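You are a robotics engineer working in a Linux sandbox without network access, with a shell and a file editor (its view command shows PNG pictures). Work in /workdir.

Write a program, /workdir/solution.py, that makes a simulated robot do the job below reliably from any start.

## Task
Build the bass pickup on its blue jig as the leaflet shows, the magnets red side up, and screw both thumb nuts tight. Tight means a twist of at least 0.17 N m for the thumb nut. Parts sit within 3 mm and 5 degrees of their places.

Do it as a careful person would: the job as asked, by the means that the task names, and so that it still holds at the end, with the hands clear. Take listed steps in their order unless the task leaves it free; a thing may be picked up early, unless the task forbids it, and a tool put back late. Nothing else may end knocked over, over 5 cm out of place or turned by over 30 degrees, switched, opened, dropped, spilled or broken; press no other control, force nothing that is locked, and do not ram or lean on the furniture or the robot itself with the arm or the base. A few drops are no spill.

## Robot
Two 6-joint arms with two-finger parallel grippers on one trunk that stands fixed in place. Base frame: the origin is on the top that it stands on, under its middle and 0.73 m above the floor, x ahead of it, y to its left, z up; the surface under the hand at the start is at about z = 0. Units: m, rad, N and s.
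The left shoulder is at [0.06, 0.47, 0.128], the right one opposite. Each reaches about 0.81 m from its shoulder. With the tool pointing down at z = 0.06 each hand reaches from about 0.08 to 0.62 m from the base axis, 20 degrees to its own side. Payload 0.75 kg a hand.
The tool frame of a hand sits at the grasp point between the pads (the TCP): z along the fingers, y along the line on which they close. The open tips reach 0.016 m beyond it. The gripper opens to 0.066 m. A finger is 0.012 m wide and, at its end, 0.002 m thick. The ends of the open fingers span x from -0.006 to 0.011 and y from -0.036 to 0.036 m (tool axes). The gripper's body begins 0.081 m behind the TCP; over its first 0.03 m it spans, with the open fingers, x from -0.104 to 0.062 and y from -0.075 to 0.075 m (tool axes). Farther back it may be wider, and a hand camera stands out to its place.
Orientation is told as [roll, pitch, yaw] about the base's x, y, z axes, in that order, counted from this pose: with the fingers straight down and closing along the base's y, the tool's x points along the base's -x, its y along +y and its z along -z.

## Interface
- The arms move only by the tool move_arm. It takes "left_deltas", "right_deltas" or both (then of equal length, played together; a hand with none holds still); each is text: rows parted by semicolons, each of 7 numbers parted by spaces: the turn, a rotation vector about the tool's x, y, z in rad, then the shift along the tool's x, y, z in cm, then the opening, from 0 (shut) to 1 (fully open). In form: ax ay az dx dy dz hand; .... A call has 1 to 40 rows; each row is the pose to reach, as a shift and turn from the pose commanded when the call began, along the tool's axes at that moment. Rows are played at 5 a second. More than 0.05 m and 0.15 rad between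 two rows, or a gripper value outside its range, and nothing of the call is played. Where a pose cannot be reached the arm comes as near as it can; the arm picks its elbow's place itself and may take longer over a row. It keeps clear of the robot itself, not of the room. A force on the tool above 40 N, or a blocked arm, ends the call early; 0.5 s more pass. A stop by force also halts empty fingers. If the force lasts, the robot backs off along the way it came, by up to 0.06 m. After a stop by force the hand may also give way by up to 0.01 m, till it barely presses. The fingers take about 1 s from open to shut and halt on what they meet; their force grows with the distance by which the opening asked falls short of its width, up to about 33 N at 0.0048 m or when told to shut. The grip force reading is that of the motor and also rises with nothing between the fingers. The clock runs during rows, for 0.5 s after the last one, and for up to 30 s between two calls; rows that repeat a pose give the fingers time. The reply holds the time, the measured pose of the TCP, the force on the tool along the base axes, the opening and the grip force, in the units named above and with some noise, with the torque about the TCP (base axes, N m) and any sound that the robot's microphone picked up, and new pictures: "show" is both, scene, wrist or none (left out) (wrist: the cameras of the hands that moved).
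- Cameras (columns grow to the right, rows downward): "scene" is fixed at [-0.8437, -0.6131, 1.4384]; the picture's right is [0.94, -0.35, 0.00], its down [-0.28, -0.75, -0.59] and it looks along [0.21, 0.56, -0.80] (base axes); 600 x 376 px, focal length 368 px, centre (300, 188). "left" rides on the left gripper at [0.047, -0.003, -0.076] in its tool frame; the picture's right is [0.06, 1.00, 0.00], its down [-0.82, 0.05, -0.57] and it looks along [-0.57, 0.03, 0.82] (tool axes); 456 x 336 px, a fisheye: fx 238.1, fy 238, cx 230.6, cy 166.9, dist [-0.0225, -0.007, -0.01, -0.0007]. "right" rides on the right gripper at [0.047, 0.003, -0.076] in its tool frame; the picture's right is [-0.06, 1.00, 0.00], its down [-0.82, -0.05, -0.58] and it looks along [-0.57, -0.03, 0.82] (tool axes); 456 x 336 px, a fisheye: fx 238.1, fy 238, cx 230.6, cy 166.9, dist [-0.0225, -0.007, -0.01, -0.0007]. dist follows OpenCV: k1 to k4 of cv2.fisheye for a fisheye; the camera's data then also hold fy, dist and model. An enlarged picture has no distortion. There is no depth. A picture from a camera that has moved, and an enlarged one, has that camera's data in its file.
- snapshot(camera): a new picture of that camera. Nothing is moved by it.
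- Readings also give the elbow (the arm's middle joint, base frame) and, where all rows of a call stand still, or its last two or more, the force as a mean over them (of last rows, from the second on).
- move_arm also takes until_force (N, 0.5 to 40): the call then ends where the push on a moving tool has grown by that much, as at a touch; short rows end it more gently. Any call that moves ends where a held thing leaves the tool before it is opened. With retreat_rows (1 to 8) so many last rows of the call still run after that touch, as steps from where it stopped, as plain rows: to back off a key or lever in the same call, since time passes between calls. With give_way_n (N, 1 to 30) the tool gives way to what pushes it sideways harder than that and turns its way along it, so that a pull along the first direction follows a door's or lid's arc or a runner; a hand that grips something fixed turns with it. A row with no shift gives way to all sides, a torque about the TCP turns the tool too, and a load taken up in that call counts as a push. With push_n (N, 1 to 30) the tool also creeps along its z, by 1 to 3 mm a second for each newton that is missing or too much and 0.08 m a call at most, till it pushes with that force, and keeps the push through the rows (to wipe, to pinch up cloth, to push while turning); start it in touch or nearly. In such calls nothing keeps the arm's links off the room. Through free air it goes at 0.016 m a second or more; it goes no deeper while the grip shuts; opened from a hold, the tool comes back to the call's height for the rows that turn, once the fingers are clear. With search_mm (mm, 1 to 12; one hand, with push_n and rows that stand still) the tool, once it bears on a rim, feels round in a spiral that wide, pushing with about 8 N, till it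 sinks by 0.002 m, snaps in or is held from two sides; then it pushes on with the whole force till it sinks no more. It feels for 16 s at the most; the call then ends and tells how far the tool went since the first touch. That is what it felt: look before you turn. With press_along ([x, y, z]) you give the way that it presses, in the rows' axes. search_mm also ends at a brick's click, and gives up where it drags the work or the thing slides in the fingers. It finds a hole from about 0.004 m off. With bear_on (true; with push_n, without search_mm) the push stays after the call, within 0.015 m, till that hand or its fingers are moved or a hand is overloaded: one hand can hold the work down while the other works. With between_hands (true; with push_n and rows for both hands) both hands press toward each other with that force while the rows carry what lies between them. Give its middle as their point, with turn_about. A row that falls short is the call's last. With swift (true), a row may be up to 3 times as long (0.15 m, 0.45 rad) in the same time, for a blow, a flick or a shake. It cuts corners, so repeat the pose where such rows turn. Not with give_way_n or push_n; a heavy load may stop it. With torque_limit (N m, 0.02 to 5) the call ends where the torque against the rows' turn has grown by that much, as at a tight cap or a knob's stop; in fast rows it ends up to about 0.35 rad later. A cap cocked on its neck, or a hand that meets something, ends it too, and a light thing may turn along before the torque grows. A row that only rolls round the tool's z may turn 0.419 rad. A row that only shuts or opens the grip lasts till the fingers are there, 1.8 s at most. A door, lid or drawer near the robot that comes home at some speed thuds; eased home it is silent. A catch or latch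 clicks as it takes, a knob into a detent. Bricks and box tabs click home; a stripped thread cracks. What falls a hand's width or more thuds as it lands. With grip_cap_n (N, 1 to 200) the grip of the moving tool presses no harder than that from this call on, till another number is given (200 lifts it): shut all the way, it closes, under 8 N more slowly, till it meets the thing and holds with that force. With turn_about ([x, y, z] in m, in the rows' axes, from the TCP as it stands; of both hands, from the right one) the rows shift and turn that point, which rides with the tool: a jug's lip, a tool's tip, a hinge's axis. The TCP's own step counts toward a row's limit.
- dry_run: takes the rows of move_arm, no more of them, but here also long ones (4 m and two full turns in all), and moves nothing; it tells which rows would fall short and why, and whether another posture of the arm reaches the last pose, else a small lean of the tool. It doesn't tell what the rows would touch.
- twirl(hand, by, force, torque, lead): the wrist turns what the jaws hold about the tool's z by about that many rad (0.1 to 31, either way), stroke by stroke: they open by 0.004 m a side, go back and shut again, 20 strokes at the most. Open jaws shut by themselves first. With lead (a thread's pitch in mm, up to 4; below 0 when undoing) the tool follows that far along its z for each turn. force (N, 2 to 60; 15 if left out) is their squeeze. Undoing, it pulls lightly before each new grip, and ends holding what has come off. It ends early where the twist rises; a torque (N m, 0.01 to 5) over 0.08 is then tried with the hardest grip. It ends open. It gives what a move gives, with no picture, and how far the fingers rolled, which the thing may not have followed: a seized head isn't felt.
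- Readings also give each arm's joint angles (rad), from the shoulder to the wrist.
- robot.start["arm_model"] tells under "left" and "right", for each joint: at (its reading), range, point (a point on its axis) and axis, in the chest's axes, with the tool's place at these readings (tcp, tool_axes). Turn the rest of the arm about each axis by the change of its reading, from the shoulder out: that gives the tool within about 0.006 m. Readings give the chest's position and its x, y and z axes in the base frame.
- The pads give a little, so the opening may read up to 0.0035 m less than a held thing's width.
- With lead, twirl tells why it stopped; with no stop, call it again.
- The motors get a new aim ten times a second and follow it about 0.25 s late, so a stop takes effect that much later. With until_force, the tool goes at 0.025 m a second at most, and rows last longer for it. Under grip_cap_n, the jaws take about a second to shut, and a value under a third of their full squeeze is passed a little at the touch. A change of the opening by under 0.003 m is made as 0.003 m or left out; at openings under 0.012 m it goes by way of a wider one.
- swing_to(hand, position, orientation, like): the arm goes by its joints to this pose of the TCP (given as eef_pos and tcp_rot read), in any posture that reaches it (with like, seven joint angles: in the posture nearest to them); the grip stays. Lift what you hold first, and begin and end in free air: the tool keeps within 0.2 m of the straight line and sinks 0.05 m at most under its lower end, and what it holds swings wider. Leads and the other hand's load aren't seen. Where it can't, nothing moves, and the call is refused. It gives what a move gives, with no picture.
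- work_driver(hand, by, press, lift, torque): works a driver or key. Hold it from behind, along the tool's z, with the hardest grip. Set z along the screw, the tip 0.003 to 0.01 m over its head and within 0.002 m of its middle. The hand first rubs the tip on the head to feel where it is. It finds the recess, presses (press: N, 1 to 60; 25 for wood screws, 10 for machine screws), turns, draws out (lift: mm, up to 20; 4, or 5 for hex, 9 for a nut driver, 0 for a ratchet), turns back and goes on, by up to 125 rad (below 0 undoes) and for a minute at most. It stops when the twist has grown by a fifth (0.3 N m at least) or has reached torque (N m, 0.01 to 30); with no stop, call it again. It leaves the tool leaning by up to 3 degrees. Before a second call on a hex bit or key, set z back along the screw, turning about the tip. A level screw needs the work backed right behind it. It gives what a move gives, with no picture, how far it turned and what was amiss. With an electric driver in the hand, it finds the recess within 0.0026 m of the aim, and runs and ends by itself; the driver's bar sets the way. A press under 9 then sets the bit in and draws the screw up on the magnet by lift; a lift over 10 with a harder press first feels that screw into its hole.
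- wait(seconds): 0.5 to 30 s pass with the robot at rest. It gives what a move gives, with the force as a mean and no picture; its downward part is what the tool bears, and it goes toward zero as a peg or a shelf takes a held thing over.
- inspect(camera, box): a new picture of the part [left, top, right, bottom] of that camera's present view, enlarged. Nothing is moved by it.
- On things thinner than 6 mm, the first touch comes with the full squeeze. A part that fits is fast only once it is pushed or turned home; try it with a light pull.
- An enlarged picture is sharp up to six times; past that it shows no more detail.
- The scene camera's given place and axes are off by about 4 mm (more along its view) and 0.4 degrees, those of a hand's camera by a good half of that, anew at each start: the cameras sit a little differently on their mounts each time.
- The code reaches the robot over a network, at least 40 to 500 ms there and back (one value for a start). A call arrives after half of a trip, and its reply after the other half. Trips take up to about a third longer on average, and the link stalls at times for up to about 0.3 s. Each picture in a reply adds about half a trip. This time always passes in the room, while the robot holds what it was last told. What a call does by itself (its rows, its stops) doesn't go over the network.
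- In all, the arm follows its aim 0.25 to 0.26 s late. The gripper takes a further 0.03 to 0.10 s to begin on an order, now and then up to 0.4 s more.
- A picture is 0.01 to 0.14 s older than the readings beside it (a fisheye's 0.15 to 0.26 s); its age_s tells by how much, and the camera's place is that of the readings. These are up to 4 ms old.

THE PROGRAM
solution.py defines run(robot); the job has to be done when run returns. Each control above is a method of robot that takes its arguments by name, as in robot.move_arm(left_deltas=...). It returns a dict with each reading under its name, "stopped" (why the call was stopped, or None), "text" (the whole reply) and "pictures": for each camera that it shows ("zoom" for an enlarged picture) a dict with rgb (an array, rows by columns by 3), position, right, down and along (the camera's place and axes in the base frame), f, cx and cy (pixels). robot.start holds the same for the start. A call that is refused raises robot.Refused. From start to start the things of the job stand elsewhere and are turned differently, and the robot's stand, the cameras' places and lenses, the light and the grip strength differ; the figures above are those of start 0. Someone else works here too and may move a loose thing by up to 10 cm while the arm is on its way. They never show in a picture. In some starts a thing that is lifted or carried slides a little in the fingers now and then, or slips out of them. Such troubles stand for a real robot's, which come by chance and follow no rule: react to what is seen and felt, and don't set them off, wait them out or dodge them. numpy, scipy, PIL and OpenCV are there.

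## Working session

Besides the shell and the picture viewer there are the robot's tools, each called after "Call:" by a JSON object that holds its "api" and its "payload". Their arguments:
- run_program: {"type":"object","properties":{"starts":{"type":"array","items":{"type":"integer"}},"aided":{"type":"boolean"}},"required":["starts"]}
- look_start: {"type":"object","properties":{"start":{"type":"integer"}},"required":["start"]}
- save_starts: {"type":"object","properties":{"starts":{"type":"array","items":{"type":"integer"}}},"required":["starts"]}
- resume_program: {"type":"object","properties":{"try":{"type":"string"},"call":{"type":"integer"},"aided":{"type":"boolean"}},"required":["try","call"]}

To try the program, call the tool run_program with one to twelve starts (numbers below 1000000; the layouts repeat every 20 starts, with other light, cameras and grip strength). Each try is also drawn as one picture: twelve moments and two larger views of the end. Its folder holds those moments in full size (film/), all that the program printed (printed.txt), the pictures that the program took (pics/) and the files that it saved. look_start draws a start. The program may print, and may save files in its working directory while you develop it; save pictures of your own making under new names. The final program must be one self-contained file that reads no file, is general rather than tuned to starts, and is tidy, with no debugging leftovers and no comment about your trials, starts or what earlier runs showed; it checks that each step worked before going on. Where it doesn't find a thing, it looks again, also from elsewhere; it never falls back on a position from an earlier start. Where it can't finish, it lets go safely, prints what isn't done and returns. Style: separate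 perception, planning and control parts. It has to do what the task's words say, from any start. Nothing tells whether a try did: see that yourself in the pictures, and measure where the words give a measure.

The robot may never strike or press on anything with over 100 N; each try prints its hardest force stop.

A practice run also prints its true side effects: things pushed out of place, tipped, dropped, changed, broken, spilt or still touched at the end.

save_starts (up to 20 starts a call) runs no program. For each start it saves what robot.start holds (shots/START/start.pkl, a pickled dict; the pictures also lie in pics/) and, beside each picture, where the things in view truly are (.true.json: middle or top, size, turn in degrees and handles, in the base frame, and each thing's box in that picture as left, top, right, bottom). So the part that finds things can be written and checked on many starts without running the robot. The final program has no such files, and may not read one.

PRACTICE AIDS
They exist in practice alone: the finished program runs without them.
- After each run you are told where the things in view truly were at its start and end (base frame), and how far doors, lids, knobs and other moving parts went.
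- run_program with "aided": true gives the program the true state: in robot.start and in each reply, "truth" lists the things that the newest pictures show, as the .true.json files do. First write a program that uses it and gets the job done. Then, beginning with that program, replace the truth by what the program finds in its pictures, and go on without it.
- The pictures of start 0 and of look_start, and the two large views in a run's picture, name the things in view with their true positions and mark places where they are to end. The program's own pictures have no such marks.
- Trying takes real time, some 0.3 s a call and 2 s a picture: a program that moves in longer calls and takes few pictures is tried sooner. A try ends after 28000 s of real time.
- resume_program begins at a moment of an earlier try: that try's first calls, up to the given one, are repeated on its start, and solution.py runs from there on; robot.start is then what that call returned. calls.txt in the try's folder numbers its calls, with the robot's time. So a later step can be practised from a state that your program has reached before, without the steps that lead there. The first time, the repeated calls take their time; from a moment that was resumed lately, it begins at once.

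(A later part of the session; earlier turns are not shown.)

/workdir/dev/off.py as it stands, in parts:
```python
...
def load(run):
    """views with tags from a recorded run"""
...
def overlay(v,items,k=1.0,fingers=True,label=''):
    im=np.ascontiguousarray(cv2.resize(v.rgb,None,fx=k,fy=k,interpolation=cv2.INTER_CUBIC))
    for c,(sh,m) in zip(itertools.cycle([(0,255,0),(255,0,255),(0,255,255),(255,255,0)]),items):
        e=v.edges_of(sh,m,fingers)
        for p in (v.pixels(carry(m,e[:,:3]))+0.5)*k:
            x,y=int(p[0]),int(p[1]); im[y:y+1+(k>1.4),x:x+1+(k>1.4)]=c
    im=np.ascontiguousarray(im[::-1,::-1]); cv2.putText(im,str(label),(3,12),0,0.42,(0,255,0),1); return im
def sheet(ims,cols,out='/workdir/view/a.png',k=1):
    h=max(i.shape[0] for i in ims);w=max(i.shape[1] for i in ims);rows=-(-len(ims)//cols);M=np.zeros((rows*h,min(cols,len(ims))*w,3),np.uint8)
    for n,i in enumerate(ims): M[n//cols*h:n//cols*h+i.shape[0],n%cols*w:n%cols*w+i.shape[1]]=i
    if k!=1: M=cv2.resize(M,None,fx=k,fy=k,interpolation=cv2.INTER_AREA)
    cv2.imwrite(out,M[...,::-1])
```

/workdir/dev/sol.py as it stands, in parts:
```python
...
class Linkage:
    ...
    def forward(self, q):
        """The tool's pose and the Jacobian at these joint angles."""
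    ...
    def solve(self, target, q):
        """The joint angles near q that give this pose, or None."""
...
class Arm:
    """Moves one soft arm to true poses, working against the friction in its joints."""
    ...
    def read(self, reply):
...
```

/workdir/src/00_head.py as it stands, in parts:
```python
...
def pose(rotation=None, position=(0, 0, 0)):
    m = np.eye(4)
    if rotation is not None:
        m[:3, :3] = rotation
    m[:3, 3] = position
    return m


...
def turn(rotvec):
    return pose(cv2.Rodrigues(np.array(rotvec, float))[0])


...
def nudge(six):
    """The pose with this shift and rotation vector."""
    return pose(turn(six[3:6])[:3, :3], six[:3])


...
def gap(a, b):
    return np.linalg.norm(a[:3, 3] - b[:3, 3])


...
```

Call:
{"api": "run_program", "payload": {"starts": [0,1,2,6], "aided": true}}

```text
start 0: the program ran to its end; ended at 290 s after 158 calls; force stops 0; side effects: none; picture: runs/009_start0/film.png
truly, at the start (base frame, m): baseplate middle [0.23, 0.24, 0.021], turned -90.0 degrees; spacer frame middle [0.315, 0.24, 0.024], turned -90.0 degrees; bar magnet middle [0.388, 0.275, 0.023], turned -90.0 degrees; bar magnet middle [0.388, 0.205, 0.023], turned -90.0 degrees; wound coil middle [0.166, -0.162, 0.015], turned -98.0 degrees; wound coil middle [0.429, -0.203, 0.021], turned -92.0 degrees; pole piece middle [0.384, -0.043, 0.025], turned 57.0 degrees; pole piece middle [0.465, -0.234, 0.025], turned -45.0 degrees; pole piece middle [0.234, -0.257, 0.025], turned 106.0 degrees; pole piece middle [0.316, -0.244, 0.025], turned 46.0 degrees; pole piece middle [0.438, -0.102, 0.025], turned -175.0 degrees; pole piece middle [0.431, -0.139, 0.025], turned 178.0 degrees; pole piece middle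 [0.219, -0.128, 0.025], turned -166.0 degrees; pole piece middle [0.379, -0.271, 0.025], turned -151.0 degrees; pickup cover middle [0.428, 0.035, 0.02], turned -90.0 degrees; thumb nut middle [0.132, -0.059, 0.013], turned -101.0 degrees
truly, at the end (base frame, m): baseplate middle [0.23, 0.24, 0.021], turned -90.0 degrees; spacer frame middle [0.315, 0.24, 0.024], turned -90.0 degrees; bar magnet middle [0.388, 0.275, 0.023], turned -90.0 degrees; bar magnet middle [0.388, 0.205, 0.023], turned -90.0 degrees; wound coil middle [0.166, -0.162, 0.015], turned -98.0 degrees; wound coil middle [0.429, -0.203, 0.021], turned -92.0 degrees; pole piece middle [0.384, -0.043, 0.025], turned 57.0 degrees; pole piece middle [0.465, -0.234, 0.025], turned -45.0 degrees; pole piece middle [0.234, -0.257, 0.025], turned 106.0 degrees; pole piece middle [0.316, -0.244, 0.025], turned 46.0 degrees; pole piece middle [0.438, -0.102, 0.025], turned -175.0 degrees; pole piece middle [0.431, -0.139, 0.025], turned 178.0 degrees; pole piece middle [0.219, -0.128, 0.025], turned -166.0 degrees; pole piece middle [0.379, -0.271, 0.025], turned -151.0 degrees; pickup cover middle [0.428, 0.035, 0.02], turned -90.0 degrees; thumb nut middle [0.132, -0.059, 0.013], turned -101.0 degrees

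start 1: the program ran to its end; ended at 284 s after 153 calls; force stops 0; side effects: none; picture: runs/009_start1/film.png
truly, at the start (base frame, m): baseplate middle [0.23, 0.24, 0.021], turned -90.0 degrees; spacer frame middle [0.315, 0.24, 0.024], turned -90.0 degrees; bar magnet middle [0.388, 0.275, 0.023], turned -90.0 degrees; bar magnet middle [0.388, 0.205, 0.023], turned -90.0 degrees; wound coil middle [0.172, -0.109, 0.017], turned 161.0 degrees; wound coil middle [0.274, -0.17, 0.025], turned -90.0 degrees; pole piece middle [0.384, 0.105, 0.025], turned -54.0 degrees; pole piece middle [0.16, -0.163, 0.013], turned -49.0 degrees; pole piece middle [0.275, -0.247, 0.025], turned 171.0 degrees; pole piece middle [0.157, -0.238, 0.005], turned 88.0 degrees; pole piece middle [0.398, -0.28, 0.025], turned -69.0 degrees; pole piece middle [0.422, 0.108, 0.025], turned 178.0 degrees; pole piece middle [0.467, -0.307, 0.025], turned 66.0 degrees; pole piece middle [0.305, -0.165, 0.025], turned -85.0 degrees; pickup cover middle [0.443, -0.017, 0.02], turned 75.0 degrees; thumb nut middle [0.136, -0.02, 0.013], turned -67.0 degrees
truly, at the end (base frame, m): baseplate middle [0.23, 0.24, 0.021], turned -90.0 degrees; spacer frame middle [0.315, 0.24, 0.024], turned -90.0 degrees; bar magnet middle [0.388, 0.275, 0.023], turned -90.0 degrees; bar magnet middle [0.388, 0.205, 0.023], turned -90.0 degrees; wound coil middle [0.172, -0.109, 0.017], turned 161.0 degrees; wound coil middle [0.274, -0.17, 0.025], turned -90.0 degrees; pole piece middle [0.384, 0.105, 0.025], turned -54.0 degrees; pole piece middle [0.16, -0.163, 0.013], turned -49.0 degrees; pole piece middle [0.275, -0.247, 0.025], turned 171.0 degrees; pole piece middle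 [0.157, -0.238, 0.005], turned 88.0 degrees; pole piece middle [0.398, -0.28, 0.025], turned -69.0 degrees; pole piece middle [0.422, 0.108, 0.025], turned 178.0 degrees; pole piece middle [0.467, -0.307, 0.025], turned 66.0 degrees; pole piece middle [0.305, -0.165, 0.025], turned -85.0 degrees; pickup cover middle [0.443, -0.017, 0.02], turned 75.0 degrees; thumb nut middle [0.136, -0.02, 0.013], turned -67.0 degrees

start 2: the program ran to its end; ended at 261 s after 149 calls; force stops 0; side effects: none; picture: runs/009_start2/film.png
truly, at the start (base frame, m): baseplate middle [0.23, 0.24, 0.021], turned -90.0 degrees; spacer frame middle [0.315, 0.24, 0.024], turned -90.0 degrees; bar magnet middle [0.388, 0.275, 0.023], turned -90.0 degrees; bar magnet middle [0.388, 0.205, 0.023], turned -90.0 degrees; wound coil middle [0.154, -0.126, 0.011], turned 98.0 degrees; wound coil middle [0.274, -0.17, 0.025], turned -90.0 degrees; pole piece middle [0.43, -0.237, 0.025], turned 38.0 degrees; pole piece middle [0.395, 0.006, 0.025], turned 110.0 degrees; pole piece middle [0.244, -0.21, 0.025], turned -23.0 degrees; pole piece middle [0.337, -0.29, 0.025], turned -120.0 degrees; pole piece middle [0.475, -0.249, 0.025], turned -26.0 degrees; pole piece middle [0.478, -0.019, 0.025], turned -90.0 degrees; pole piece middle [0.439, -0.105, 0.025], turned 106.0 degrees; pickup cover middle [0.375, 0.357, 0.02], turned -176.0 degrees; thumb nut middle [0.228, -0.027, 0.025], turned -38.0 degrees; thumb nut middle [0.2, 0.115, 0.025], turned 119.0 degrees
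truly, at the end (base frame, m): baseplate middle [0.23, 0.24, 0.021], turned -90.0 degrees; spacer frame middle [0.315, 0.24, 0.024], turned -90.0 degrees; bar magnet middle [0.388, 0.275, 0.023], turned -90.0 degrees; bar magnet middle [0.388, 0.205, 0.023], turned -90.0 degrees; wound coil middle [0.154, -0.126, 0.011], turned 98.0 degrees; wound coil middle [0.274, -0.17, 0.025], turned -90.0 degrees; pole piece middle [0.43, -0.237, 0.025], turned 38.0 degrees; pole piece middle [0.395, 0.006, 0.025], turned 110.0 degrees; pole piece middle [0.244, -0.21, 0.025], turned -23.0 degrees; pole piece middle [0.337, -0.29, 0.025], turned -120.0 degrees; pole piece middle [0.475, -0.249, 0.025], turned -26.0 degrees; pole piece middle [0.478, -0.019, 0.025], turned -90.0 degrees; pole piece middle [0.418, -0.036, 0.025], turned -97.0 degrees; pole piece middle [0.439, -0.105, 0.025], turned 106.0 degrees; pickup cover middle [0.375, 0.357, 0.02], turned -176.0 degrees; thumb nut middle [0.228, -0.027, 0.025], turned -38.0 degrees

start 6: the program ran to its end; ended at 249 s after 153 calls; force stops 0; side effects: none; picture: runs/009_start6/film.png
truly, at the start (base frame, m): baseplate middle [0.23, 0.24, 0.021], turned -90.0 degrees; spacer frame middle [0.315, 0.24, 0.024], turned -90.0 degrees; bar magnet middle [0.388, 0.275, 0.023], turned -90.0 degrees; bar magnet middle [0.388, 0.205, 0.023], turned -90.0 degrees; wound coil middle [0.181, -0.132, 0.018], turned -171.0 degrees; wound coil middle [0.266, -0.126, 0.024], turned -94.0 degrees; pole piece middle [0.454, -0.118, 0.025], turned 144.0 degrees; pole piece middle [0.442, -0.149, 0.025], turned -78.0 degrees; pole piece middle [0.269, -0.291, 0.025], turned 133.0 degrees; pole piece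 middle [0.348, -0.296, 0.025], turned -165.0 degrees; pole piece middle [0.484, -0.177, 0.025], turned -75.0 degrees; pole piece middle [0.435, -0.272, 0.025], turned 134.0 degrees; pole piece middle [0.474, -0.273, 0.025], turned 135.0 degrees; pole piece middle [0.307, -0.086, 0.025], turned -51.0 degrees; pickup cover middle [0.435, 0.015, 0.02], turned 102.0 degrees; thumb nut middle [0.156, 0.104, 0.01], turned 94.0 degrees
truly, at the end (base frame, m): baseplate middle [0.23, 0.24, 0.021], turned -90.0 degrees; spacer frame middle [0.315, 0.24, 0.024], turned -90.0 degrees; bar magnet middle [0.388, 0.275, 0.023], turned -90.0 degrees; bar magnet middle [0.388, 0.205, 0.023], turned -90.0 degrees; wound coil middle [0.181, -0.132, 0.018], turned -171.0 degrees; wound coil middle [0.266, -0.126, 0.024], turned -94.0 degrees; pole piece middle [0.454, -0.118, 0.025], turned 144.0 degrees; pole piece middle [0.442, -0.149, 0.025], turned -78.0 degrees; pole piece middle [0.269, -0.291, 0.025], turned 133.0 degrees; pole piece middle [0.348, -0.296, 0.025], turned -165.0 degrees; pole piece middle [0.484, -0.177, 0.025], turned -75.0 degrees; pole piece middle [0.435, -0.272, 0.025], turned 134.0 degrees; pole piece middle [0.474, -0.273, 0.025], turned 135.0 degrees; pole piece middle [0.307, -0.086, 0.025], turned -51.0 degrees; pickup cover middle [0.435, 0.015, 0.02], turned 102.0 degrees; thumb nut middle [0.156, 0.104, 0.01], turned 94.0 degrees
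```

```bash
cd /workdir; cat runs/009_start0/dev.txt; grep -E "settle|j2|unreach|real" runs/009_start1/dev.txt runs/009_start2/dev.txt runs/009_start6/dev.txt | cut -d: -f2-
cat > /tmp/a.py <<'E'
from off import *
st,arms,V=load('009_start0')
sheet([overlay(v,[],0.7,label=f'{i} {v.tag} {v.side}') for i,v in enumerate(V) if v.tag in('frame','jig','holder','finger')],6)
print([(i,v.tag) for i,v in enumerate(V)])
E
cd dev; PYTHONPATH=. python3 /tmp/a.py
```

```text
[1 3s] right arrived True [-1.99  2.08  3.59  3.13 -3.75  0.86]
[2 6s] left arrived True [ 2.62  5.65  0.5   0.52 -0.55 -0.52]
[4 10s] left arrived True [-0.59 -1.47 -2.28  5.56  1.72  2.11]
[6 13s] left arrived True [-4.54 -7.51  5.85 -2.6  -4.25 -5.72]
[8 17s] left arrived True [-1.23 -4.15  2.47  7.17  0.25 -1.31]
[10 19s] left arrived True [-3.01  0.61 -0.55 -0.93 -0.98 -3.33]
[12 23s] left arrived True [ 1.82  6.06 -0.03  0.25 -3.31  0.71]
[14 26s] left arrived True [ 1.13  4.01 -0.46 -5.99  2.6  -2.77]
[16 30s] left arrived True [ 0.89 11.17  0.38 -7.03 -0.24  0.17]
[18 34s] left arrived True [ 2.92 -4.1   0.83 -5.84  6.44  2.64]
[42 75s] settle False [ 0.26 -2.34  0.15] [ 0.17 -0.47  1.9 ] [-9.81  6.82 -0.86] 10 23.2
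[43 76s]   j2 drop [ 0.08 -0.26 -2.51]
[55 107s] settle False [-0.73 -0.25  1.35] [ 0.02  0.35 -4.65] [-0.01  1.92 -2.93] 10 27.1
[56 108s]   j2 drop [-0.3   0.31 -0.59]
[68 133s] settle False [-1.56  1.14  4.46] [-0.3   0.49  0.01] [ 2.23 12.13  3.06] 10 20.8
[69 134s]   j2 drop [-0.12 -0.47 -2.11]
[81 162s] settle False [0.02 1.57 2.27] [-0.02 -0.27 -2.17] [-2.17 -0.18 -0.91] 10 24.0
[82 163s]   j2 drop [-0.41  0.22 -1.29]
[94 187s] settle False [-1.16  0.25  4.57] [ 0.69 -0.89 -0.59] [-4.8  -0.17 -2.88] 10 20.8
[95 188s]   j2 drop [-0.22  0.33 -2.29]
[96 192s] left arrived True [-2.33  0.31  3.51  2.27 -8.01 -3.4 ]
[97 195s] left arrived True [ -9.68 -14.32   7.56   3.59  -6.49  -9.86]
[99 198s] left arrived True [-0.74 -1.81  6.88 -0.96 -0.04  2.23]
[101 200s] left arrived True [ -3.58   1.87 -10.05   6.33  15.49   4.49]
[103 203s] left arrived True [ -6.68   6.42   7.94  12.77 -12.8   -2.24]
[106 211s] left arrived True [ 0.   -0.05  1.16  4.46  2.21  2.01]
[108 214s] left arrived True [ 1.75  0.12 -1.59  0.39  5.67 -3.4 ]
[110 217s] left arrived True [ 2.78 10.42  0.3  -8.92 -3.3   2.46]
[112 220s] left arrived True [  0.46  -5.99   7.64   4.   -11.3    2.19]
[114 224s] right arrived True [  3.35 -10.26  10.05  -0.65   0.59   1.51]
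[116 228s] right arrived True [-2.28  3.22 -5.75  0.05  5.01 -0.39]
[118 231s] right arrived True [-2.76  2.97  2.82  3.02 -9.58  1.93]
[120 234s] right arrived True [ 1.4  -2.43  4.45  2.09  4.71  1.81]
[122 236s] right arrived True [ 0.39 -2.85  0.81  0.62  2.21 -2.14]
[124 240s] right arrived True [ 2.07  6.89 -7.73 -0.67  3.58  3.12]
[126 244s] right arrived True [ 1.33  2.93  1.66 -8.47  0.01 -4.36]
[128 248s] right arrived True [ 2.07 14.43  0.14 -4.99  1.17 -0.12]
[130 251s] right arrived True [ 0.48  2.72 -3.17  6.96 -3.03 -1.49]
[142 265s] right arrived True [ -4.5  -10.72  10.33   2.13  -2.46  -0.61]
[144 268s] right arrived True [ 4.87  1.87 -0.03 -2.08  0.71  4.71]
[146 271s] right arrived True [ -1.74  12.   -25.2    3.17  16.39   3.06]
[148 274s] right arrived True [-8.25 12.48  1.45 16.32 -7.39 -7.65]
[151 281s] right arrived True [-1.47 -5.66 11.44 -0.59 -5.68 -1.53]
[153 284s] right arrived True [ 1.42  0.54  0.57 -7.95 -1.76 -6.59]
[155 287s] right arrived True [ 3.59  7.33  5.62 -8.32 -6.03 -0.32]
[157 290s] right arrived True [-2.74 -6.92  7.87  1.92 -4.51 -2.88]
[158 290s] real 405 s
[42 70s] settle False [-0.82 -1.18  2.59] [ 0.15 -0.23 -1.  ] [-1.79 -2.21 -1.9 ] 10 17.7
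[43 71s]   j2 drop [-0.42  0.33 -2.59]
[55 102s] settle False [0.58 0.64 2.15] [ 0.56  1.87 -0.42] [ 8.01 -5.15  0.99] 10 26.8
[56 103s]   j2 drop [ 0.88 -0.56 -2.63]
[68 125s] settle False [ 0.73 -0.16  3.99] [ 0.   -0.21  0.6 ] [-4.7   3.06  6.11] 10 17.5
[69 126s]   j2 drop [-0.24  0.06 -4.7 ]
[81 160s] settle False [0.51 1.78 1.77] [ 0.1   0.11 -0.36] [-3.12 -4.27  4.11] 10 30.8
[82 162s]   j2 drop [ 0.39 -0.68 -1.52]
[89 180s] settle True [-0.36 -0.26  4.54] [ 0.09  0.   -0.17] [-2.78 -0.25  1.1 ] 5 15.2
[90 182s]   j2 drop [ 0.07 -0.36 -3.21]
[153 284s] real 417 s
[40 64s] settle True [-0.13 -1.85  1.07] [-0.04 -0.14 -0.09] [-2.77  6.71  4.09] 8 15.6
[41 66s]   j2 drop [-0.42  0.43 -2.49]
[53 89s] settle False [0.98 0.53 2.55] [ 0.48 -0.47  2.63] [-0.94 -3.16  1.08] 10 19.8
[54 90s]   j2 drop [ 0.59 -0.79 -0.83]
[66 120s] settle False [-0.76  0.54  4.64] [ 0.41 -0.93  1.58] [-6.73  5.15  1.12] 10 26.7
[67 122s]   j2 drop [-0.43  0.44 -3.19]
[72 133s] settle True [ 1.61 -0.72  1.69] [0.   0.1  0.34] [-1.16  2.78  2.08] 3 8.0
[73 134s]   j2 drop [ 0.17 -0.36 -3.12]
[85 164s] settle False [-0.08 -1.13  2.92] [-0.2   0.   -0.16] [-2.76  4.69  5.09] 10 26.5
[86 165s]   j2 drop [ 0.38 -0.57 -2.72]
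[149 260s] real 385 s
[42 67s] settle False [ 0.88 -0.08  3.1 ] [ 0.36 -1.75  1.27] [-2.75 -7.2  -3.88] 10 19.6
[43 68s]   j2 drop [-0.02  0.73 -2.39]
[55 91s] settle False [0.58 0.04 2.24] [ 0.56 -0.83  0.62] [-3.95 -5.13 -0.88] 10 19.6
[56 92s]   j2 drop [-0.43  0.65 -3.49]
[68 113s] settle False [-2.06  1.24  4.47] [-0.32  0.62 -1.58] [ 4.23  3.14 -1.96] 10 16.5
[69 114s]   j2 drop [-0.02 -0.38 -2.01]
[76 132s] settle True [ 0.34 -0.35  4.33] [ 0.    0.01 -0.07] [ 4.86 -4.22 -0.98] 5 14.6
[77 133s]   j2 drop [-0.03 -0.26 -3.31]
[89 154s] settle False [-0.78  0.67  3.07] [-0.51 -0.49 -0.46] [ 0.3  -3.35  4.07] 10 18.4
[90 156s]   j2 drop [ 0.18 -0.18 -1.81]
[153 249s] real 377 sTraceback (most recent call last):
  File "/tmp/a.py", line 1, in <module>
    from off import *
  File "/workdir/dev/off.py", line 2, in <module>
    from sol import *
  File "/workdir/dev/sol.py", line 10, in <module>
    import cv2
ModuleNotFoundError: No module named 'cv2'
```

View /workdir/view/a.png

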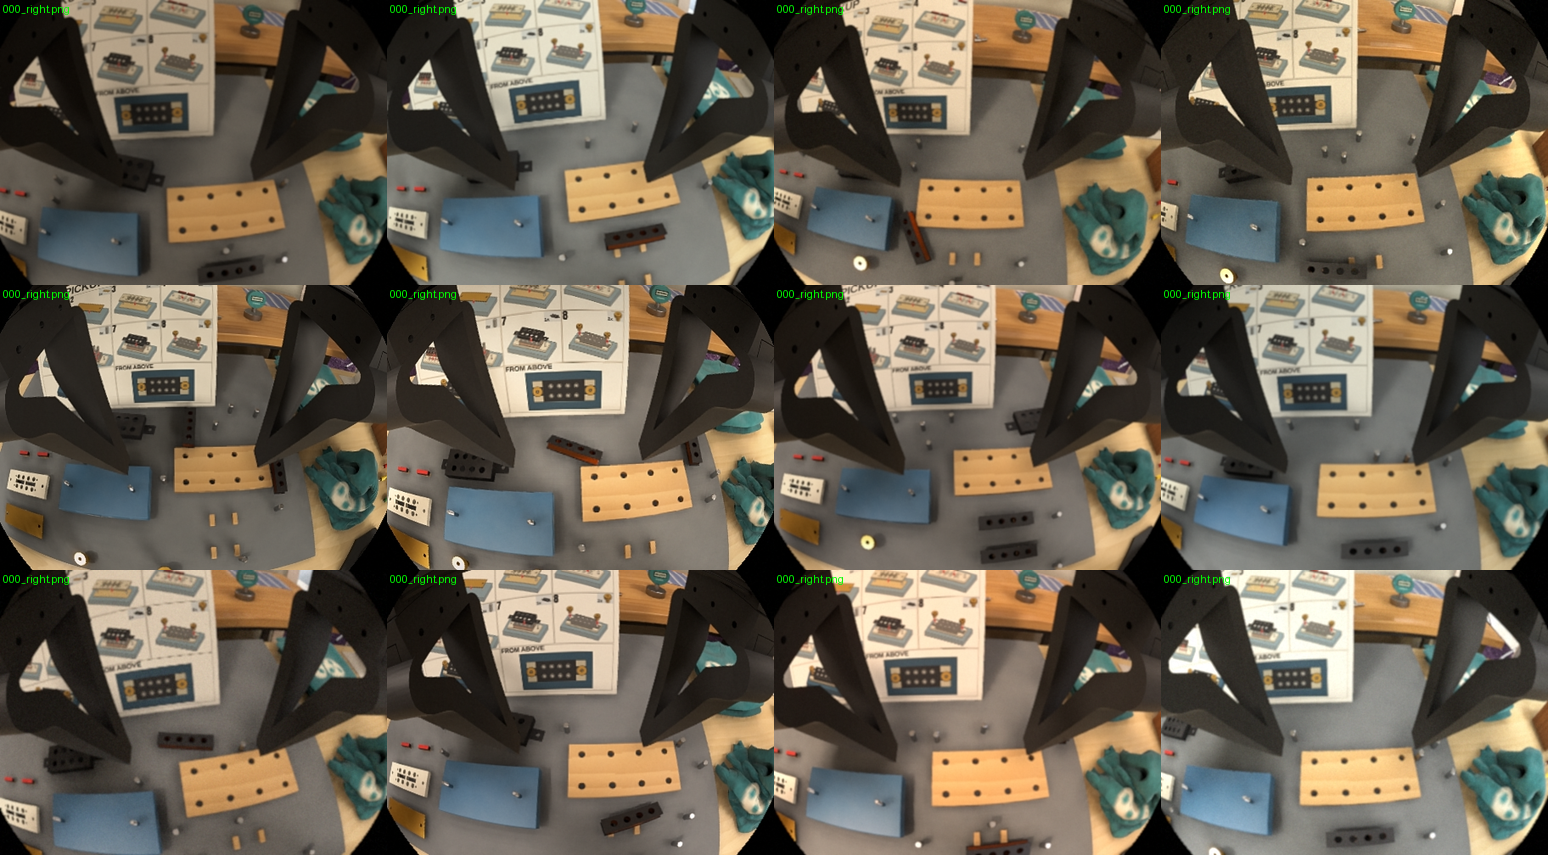

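```bash
cd /workdir/dev; echo $PYTHONPATH; cp /tmp/a.py a.py; python3 a.py
```

```text
[(0, 'frame'), (1, 'frame'), (2, 'frame'), (3, 'frame'), (4, 'frame'), (5, 'frame'), (6, 'jig'), (7, 'jig'), (8, 'jig'), (9, 'finger'), (10, 'finger'), (11, 'finger'), (12, 'survey'), (13, 'survey'), (14, 'survey'), (15, 'survey'), (16, 'survey'), (17, 'survey'), (18, 'survey'), (19, 'survey'), (20, 'holder'), (21, 'holder'), (22, 'holder'), (23, 'holder'), (24, 'holder'), (25, 'holder'), (26, 'jig'), (27, 'jig'), (28, 'finger'), (29, 'finger'), (30, 'finger'), (31, 'survey'), (32, 'survey'), (33, 'survey'), (34, 'survey'), (35, 'survey'), (36, 'survey'), (37, 'survey'), (38, 'survey')]
```

View /workdir/view/a.png

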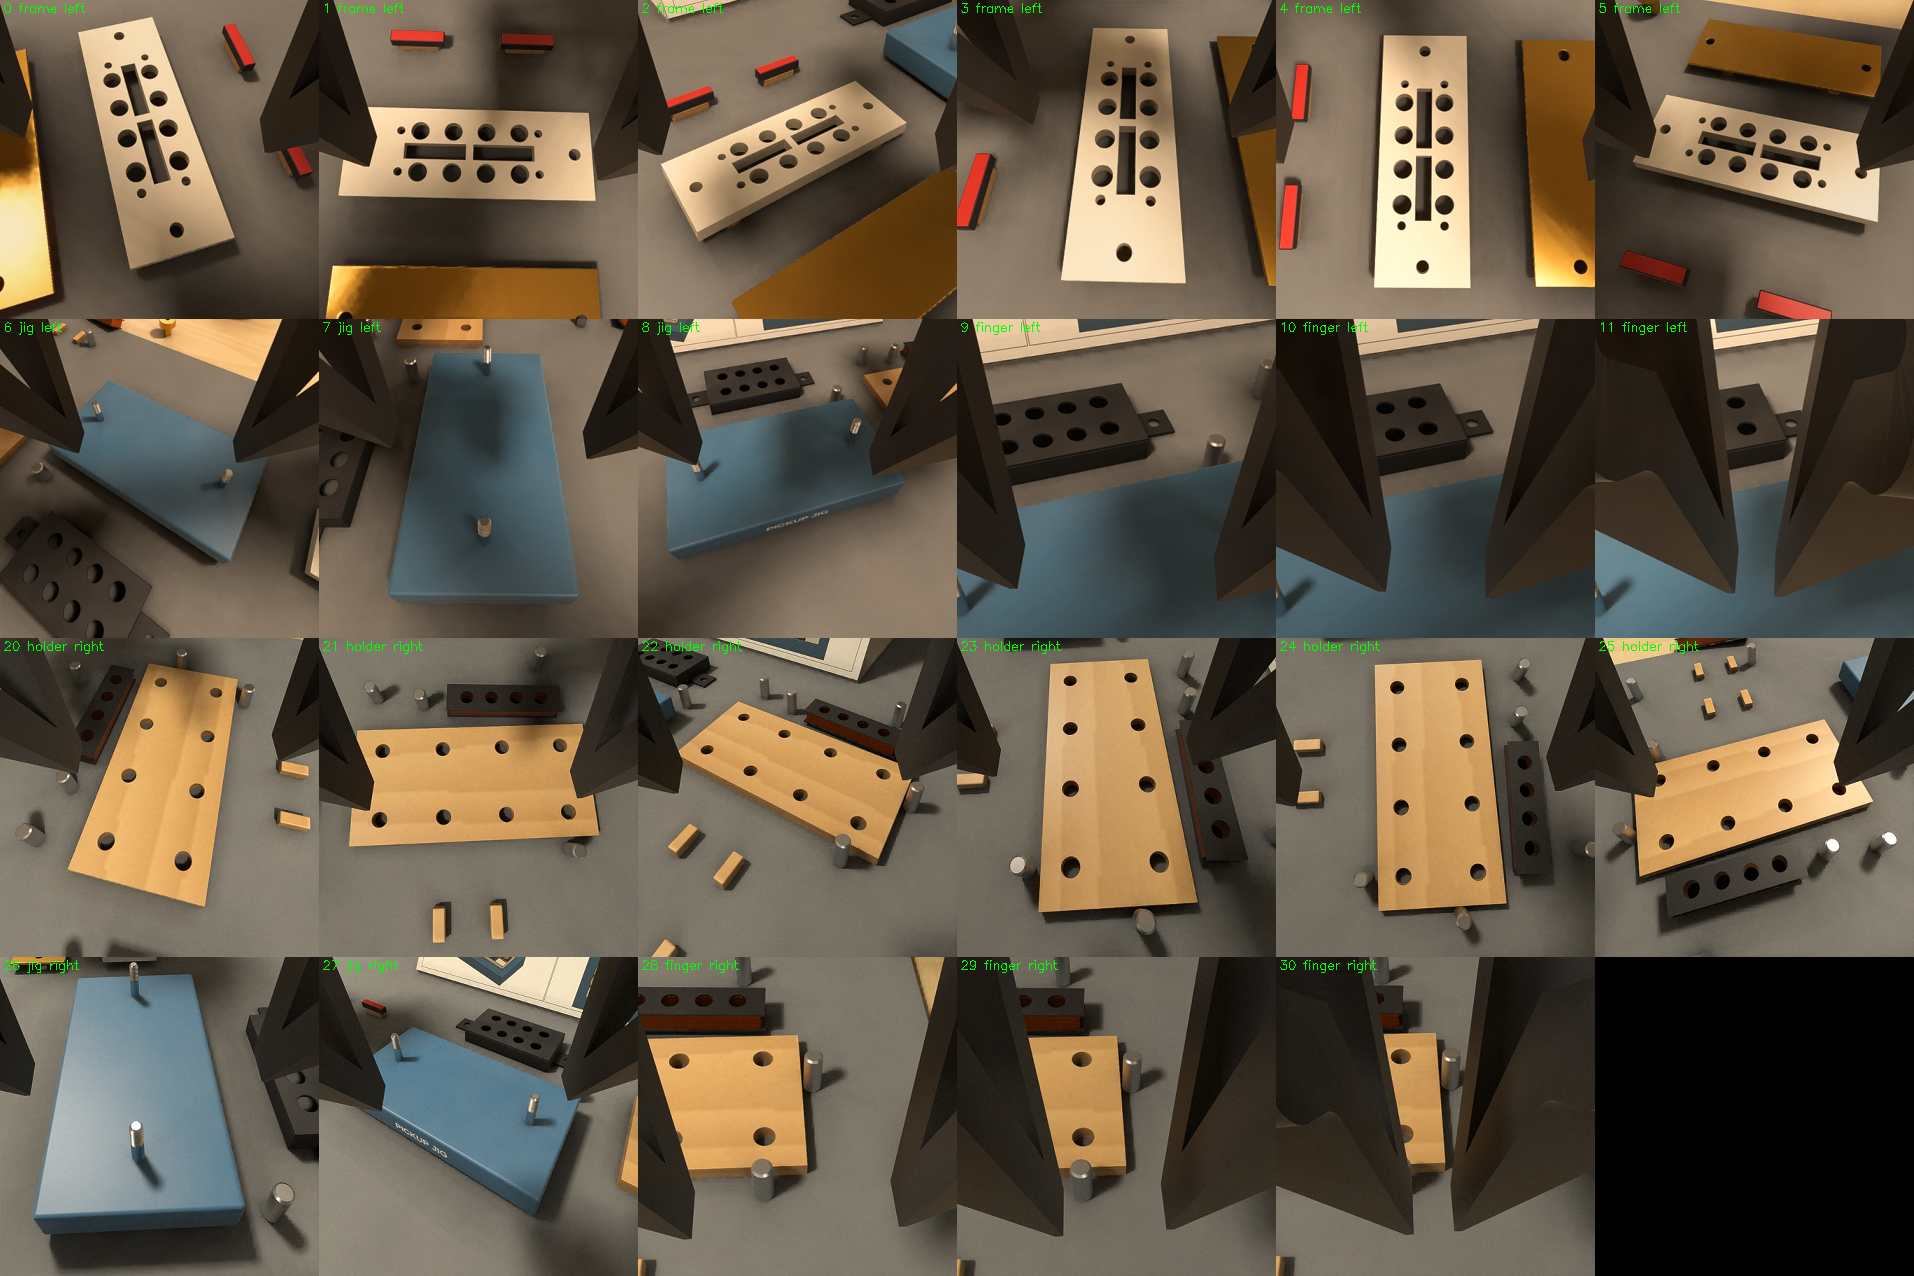

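```bash
cd /workdir/dev; cat > a.py <<'E'
from off import *
st,arms,V=load('009_start1')
sheet([overlay(v,[],0.85,label=f'{i} {v.tag} {v.side} {v.eye.round(2)}') for i,v in enumerate(V) if v.tag in('survey',)],4)
E
python3 a.py
```

```text
(no output)
```

View /workdir/view/a.png

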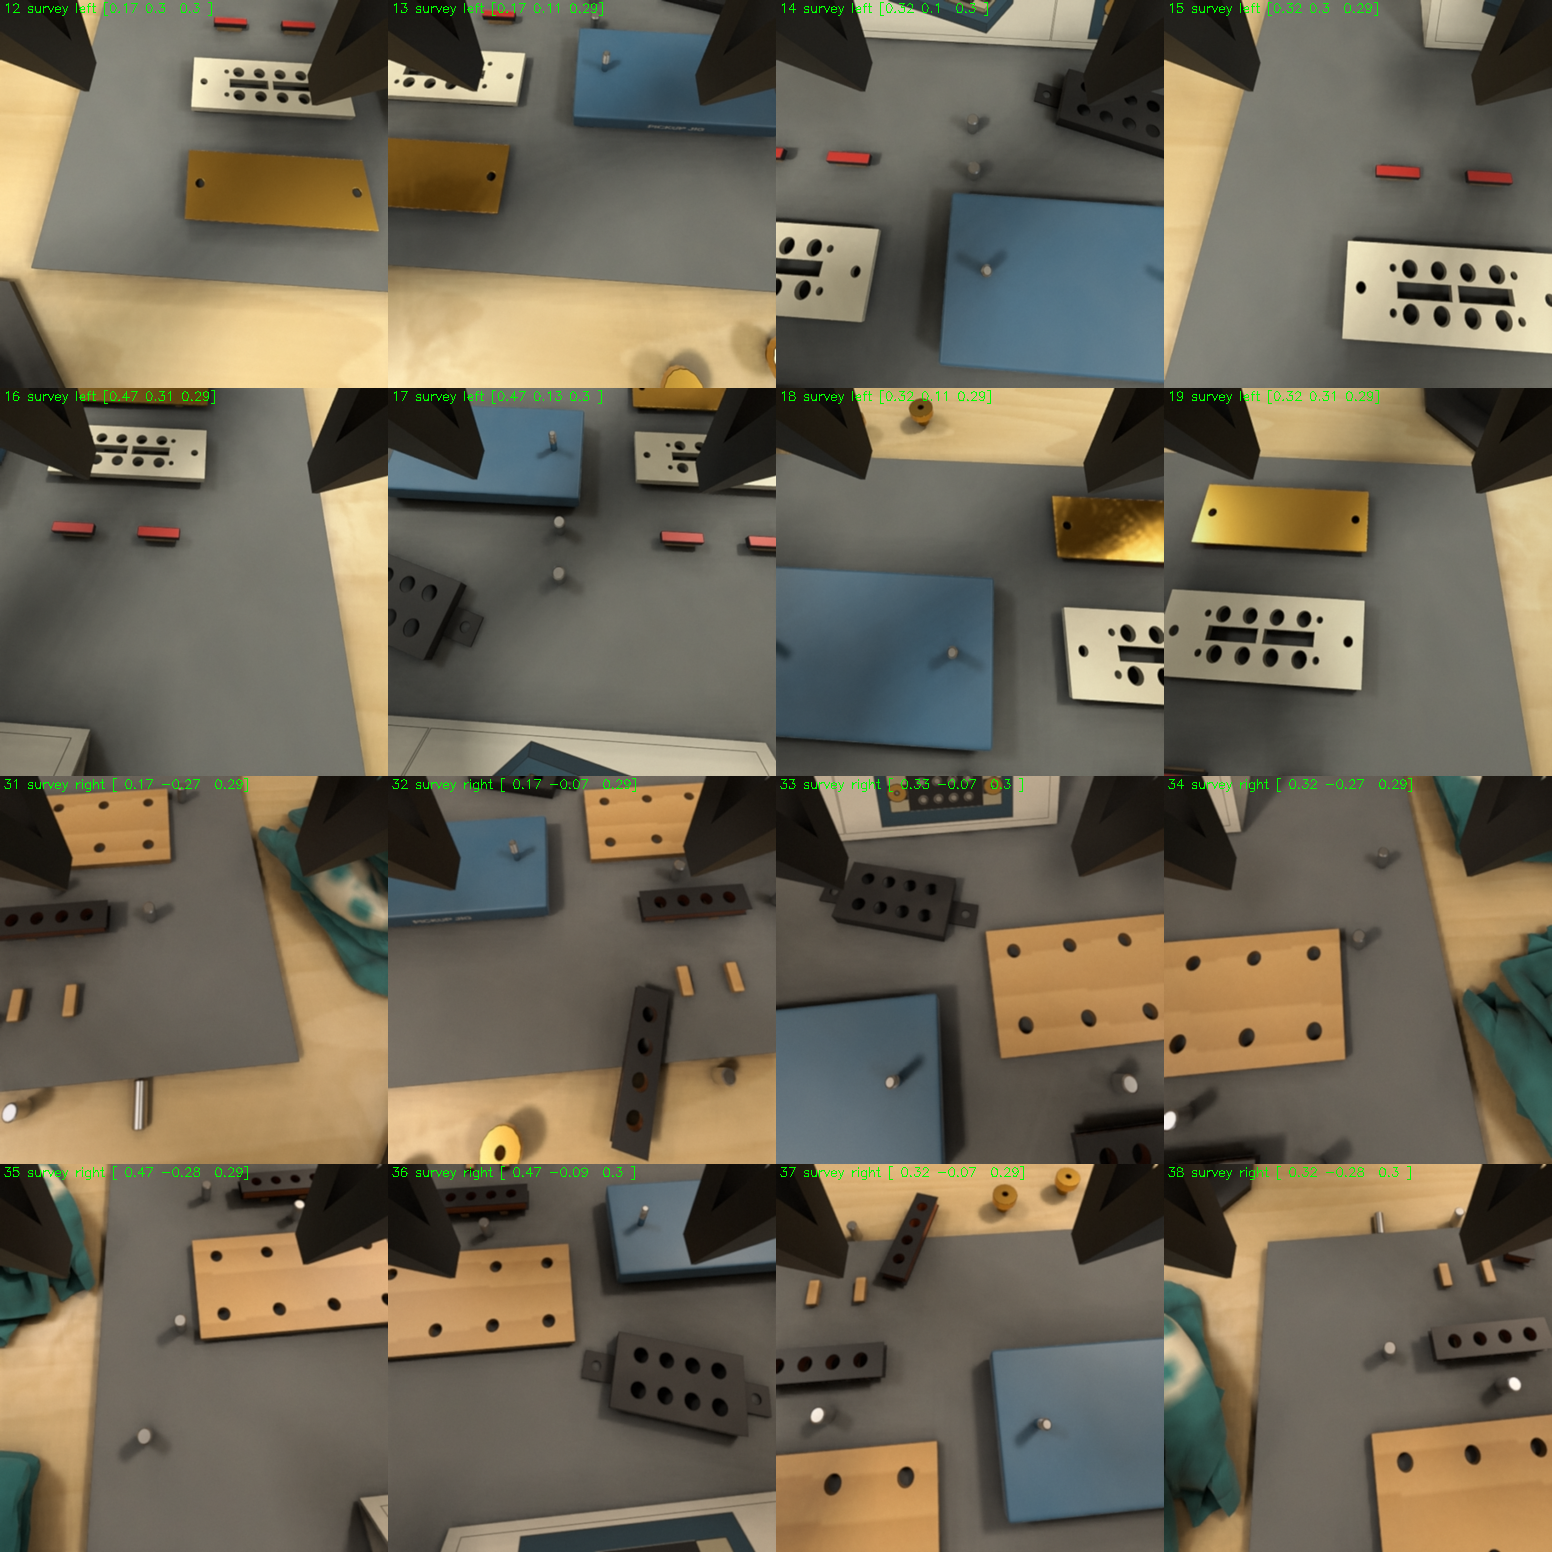

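```bash
cd /workdir/dev; cat > a.py <<'E'
from off import *
def parse(t): return np.array([[float(v) for v in r.split()] for r in t.split(';')])
def recon(run,side):
    log=pickle.load(open(f'/workdir/runs/{run}/log.pkl','rb'));st=log[0][2]
    class R: start=st
    a=Arm(R,side);lk=a.linkage;C=lk.forward(a.q)[0];out=[];n=0
    for name,kw,r in log[1:]:
        if name=='mark':continue
        n+=1
        if name=='move_arm' and side+'_deltas' in kw:
            rows=parse(kw[side+'_deltas']);Cs=[C@pose(turn(x[:3])[:3,:3],x[3:6]/100) for x in rows];C=Cs[-1];a.read(r);out.append((n,r['time'],Cs,a.q.copy()))
    return lk,out
if __name__=='__main__':
  for run in('009_start0','009_start2'):
   for side in('left','right'):
    lk,out=recon(run,side)
    big=[o for o in out if gap(o[2][0],o[2][-1])>0.03]
    def res(g): return np.concatenate([o[3]-lk.solve(nudge(g)@o[2][-1],o[3]) for o in big])*1e3
    g=least_squares(res,np.zeros(6),diff_step=None,x_scale=1e-3,jac=lambda g:np.array([(res(g+1e-4*e)-res(g))/1e-4 for e in np.eye(6)]).T,loss='soft_l1',f_scale=4).x;print(run,side,'G',g*1e3)
    for o,r in zip(big,res(g).reshape(-1,6)):
        last=o[3]-lk.solve(nudge(g)@o[2][max(0,len(o[2])-6)],o[3])
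        if run=='009_start0': print(o[0],r.round(0),(last*1e3).round(0),o[3].round(1))
    print(res(g).reshape(-1,6).std(0))
E
python3 a.py; cp a.py recon.py
```

```text
009_start0 left G [ 0.68 -1.39  0.81 -3.62 -0.86 -0.37]
2 [ 3.  4.  3. -1.  1.  1.] [ -3.  -7.  94.  -1. -84. 284.] [0.8 0.1 1.8 0.  1.3 2.1]
4 [ 1. -1.  1.  3.  3.  4.] [ -37.    7.   -4.   41.   51. -334.] [0.6 0.1 1.8 0.2 1.5 0.6]
6 [-1. -7.  5. -3.  1. -2.] [  72. -241.  213.  -97. -155. -106.] [ 0.9 -0.6  2.4 -0.1  1.   0.3]
8 [-1. -7.  6.  6.  1. -0.] [ -48.  142.  -84.   30.   21. -329.] [ 0.7 -0.   2.   0.   1.1 -0.9]
10 [-4. -3.  3.  3. -0. -2.] [  97.   46. -251. -138.  362.   96.] [ 0.9  0.1  1.6 -0.2  1.7 -0.7]
12 [-0.  3.  4.  4. -3. -0.] [ -41.    7.   49.   52. -108. -332.] [ 0.6  0.1  1.8 -0.   1.2 -2.3]
14 [ 0. -0.  5. -3.  0. -2.] [ 125.  192. -324.   -3.  132.  253.] [ 1.   0.5  1.1 -0.   1.5 -1.7]
16 [ 0.  9.  4. -6. -0. -0.] [ -2. -42. 102.  10. -69. 279.] [ 1.   0.3  1.4  0.1  1.3 -0.6]
18 [ 2. -2.  6. -8.  6.  2.] [ 39.  -7.  -1. -35.  16. 333.] [ 1.1  0.3  1.4 -0.1  1.3  0.9]
31 [ 5.  5. -3. -6.  9.  7.] [ -11.   61.  -89.   -0.   59. -299.] [ 1.   0.6  1.1 -0.   1.5 -0.5]
57 [ 2.  8.  7. -4. -2.  6.] [-66. -84. 122.  -3. -22. -62.] [ 1.   0.4  1.4  0.   1.4 -0.6]
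96 [ 1.  9. -1. -1. -0. -2.] [ -3. -37.   4.  -1.  52. 289.] [0.9 0.1 1.4 0.  1.6 0.9]
97 [-5. -6.  4. -1. -5. -8.] [ -56. -235.  245.   -1.  -10.  -60.] [ 0.8 -0.5  2.   0.   1.5  0.8]
99 [ 1. -1.  9. -5. -1. -0.] [ 144.  218. -220.   -5.    8.  144.] [ 1.2  0.1  1.4 -0.   1.6  1.2]
101 [-2.  2. -7.  1. 14.  2.] [-141.  148. -227.    2.   83. -139.] [0.9 0.4 1.  0.  1.7 0.9]
103 [-6.  7.  1.  6.  3. -2.] [-162. -183.  276.    7.  -80. -162.] [ 0.5 -0.   1.6  0.   1.5  0.5]
105 [ 1. -7. 12. 10. -2.  2.] [  -9.   21.  -26.    7.    7. -612.] [ 0.4  0.1  1.5  0.   1.6 -2.2]
108 [-1.  4. -7.  5. 12. -3.] [ 134.  166. -257.    4.   95.  131.] [ 0.8  0.5  0.8 -0.   1.8 -2.4]
110 [-0. 13. -6. -3.  6.  0.] [ 139. -144.  245.   -4.  -85.  143.] [ 1.   0.2  1.3 -0.   1.6 -2.1]
112 [ 1.  0.  1.  2. -2.  3.] [-165. -218.  249.    5.  -31. -164.] [ 0.7 -0.3  1.9  0.   1.5 -2.5]
[2.56 5.73 4.96 4.69 4.81 3.31]
009_start0 right G [ 0.67  1.25  0.92  3.26 -2.38  0.11]
1 [-2.  3.  4.  1. -2.  1.] [-150. -175.  270.    2.  -97. -146.] [ 0.5 -0.3  1.9  0.   1.5  0.5]
114 [ 2. -9. 15. -1. -1.  1.] [ 92. 129. -99.  -2. -25. 388.] [0.9 0.3 1.4 0.  1.4 2.2]
116 [-3.  1.  3. -1.  4. -1.] [ -35.    2.   -1.   41.   55. -326.] [0.7 0.4 1.3 0.2 1.7 0.7]
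118 [-4. -0.  5.  4. -4.  1.] [  63. -221.  275.  -99. -222. -108.] [ 0.9 -0.3  2.2 -0.1  1.   0.4]
120 [-1. -4.  9.  4.  2.  1.] [ -55.  120. -111.   32.   74. -336.] [ 0.7  0.2  1.7  0.   1.3 -0.9]
122 [-2. -6.  8.  4.  1. -1.] [ 108.  116. -364. -164.  430.   90.] [ 0.9  0.3  1.3 -0.2  1.8 -0.7]
124 [-0.  3.  0.  2.  3.  2.] [ -34.    1.   27.   47.  -85. -339.] [ 0.7  0.3  1.4 -0.   1.4 -2.2]
126 [ 1. -1.  5. -6.  1. -3.] [ 63.   7.   3.  26. -49. 348.] [ 1.   0.4  1.4  0.1  1.2 -0.6]
128 [ 2. 12.  5. -7.  2. -0.] [  81.   -4.   23. -112.   -8.  417.] [ 1.3  0.3  1.4 -0.2  1.1  0.7]
130 [ 2.  6. -4. -2.  2.  1.] [-123. -162.  191.   64.   48.   44.] [ 0.9 -0.2  2.   0.   1.3  0.9]
142 [-1. -5.  8. -2.  1.  1.] [  19. -131.  -58.   -8.  208.   23.] [ 0.9 -0.4  2.   0.   1.5  0.9]
144 [ 6.  3.  6. -4.  0.  5.] [ 126.  238. -268.   -6.   35.  124.] [ 1.2  0.2  1.3 -0.   1.6  1.2]
146 [  1.  10. -13.  -1.  13.   4.] [-136.  171. -275.    1.  109. -133.] [0.9 0.6 0.7 0.  1.8 0.9]
148 [-5. 12. -3. 10.  4. -3.] [-140. -207.  333.   11. -110. -141.] [0.6 0.  1.6 0.  1.5 0.6]
150 [ 2. -7. 14.  8. -2.  7.] [  -9.   18.  -23.    4.    7. -608.] [ 0.5  0.1  1.4  0.   1.6 -2.1]
153 [ 1.  4. -1.  0.  4. -3.] [ 130.  225. -364.   -1.  142.  125.] [ 0.8  0.7  0.5 -0.   1.9 -2.3]
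155 [ 3. 10.  3. -3. -0. -1.] [ 134. -172.  314.   -1. -125.  136.] [ 1.1  0.3  1.2 -0.   1.6 -2.1]
157 [-1. -1.  6.  1. -1. -3.] [-139. -230.  287.    3.  -52. -140.] [ 0.8 -0.2  1.9  0.   1.5 -2.4]
[2.61 6.28 6.34 4.25 3.47 2.81]
009_start2 left G [ 0.4  -1.58  1.62 -6.55 -1.95  0.81]
[1.88 6.18 4.41 3.88 3.47 2.83]
009_start2 right G [ 1.39  2.48  1.99  7.13 -4.43 -0.12]
[2.09 6.63 8.19 3.74 4.75 3.27]
```

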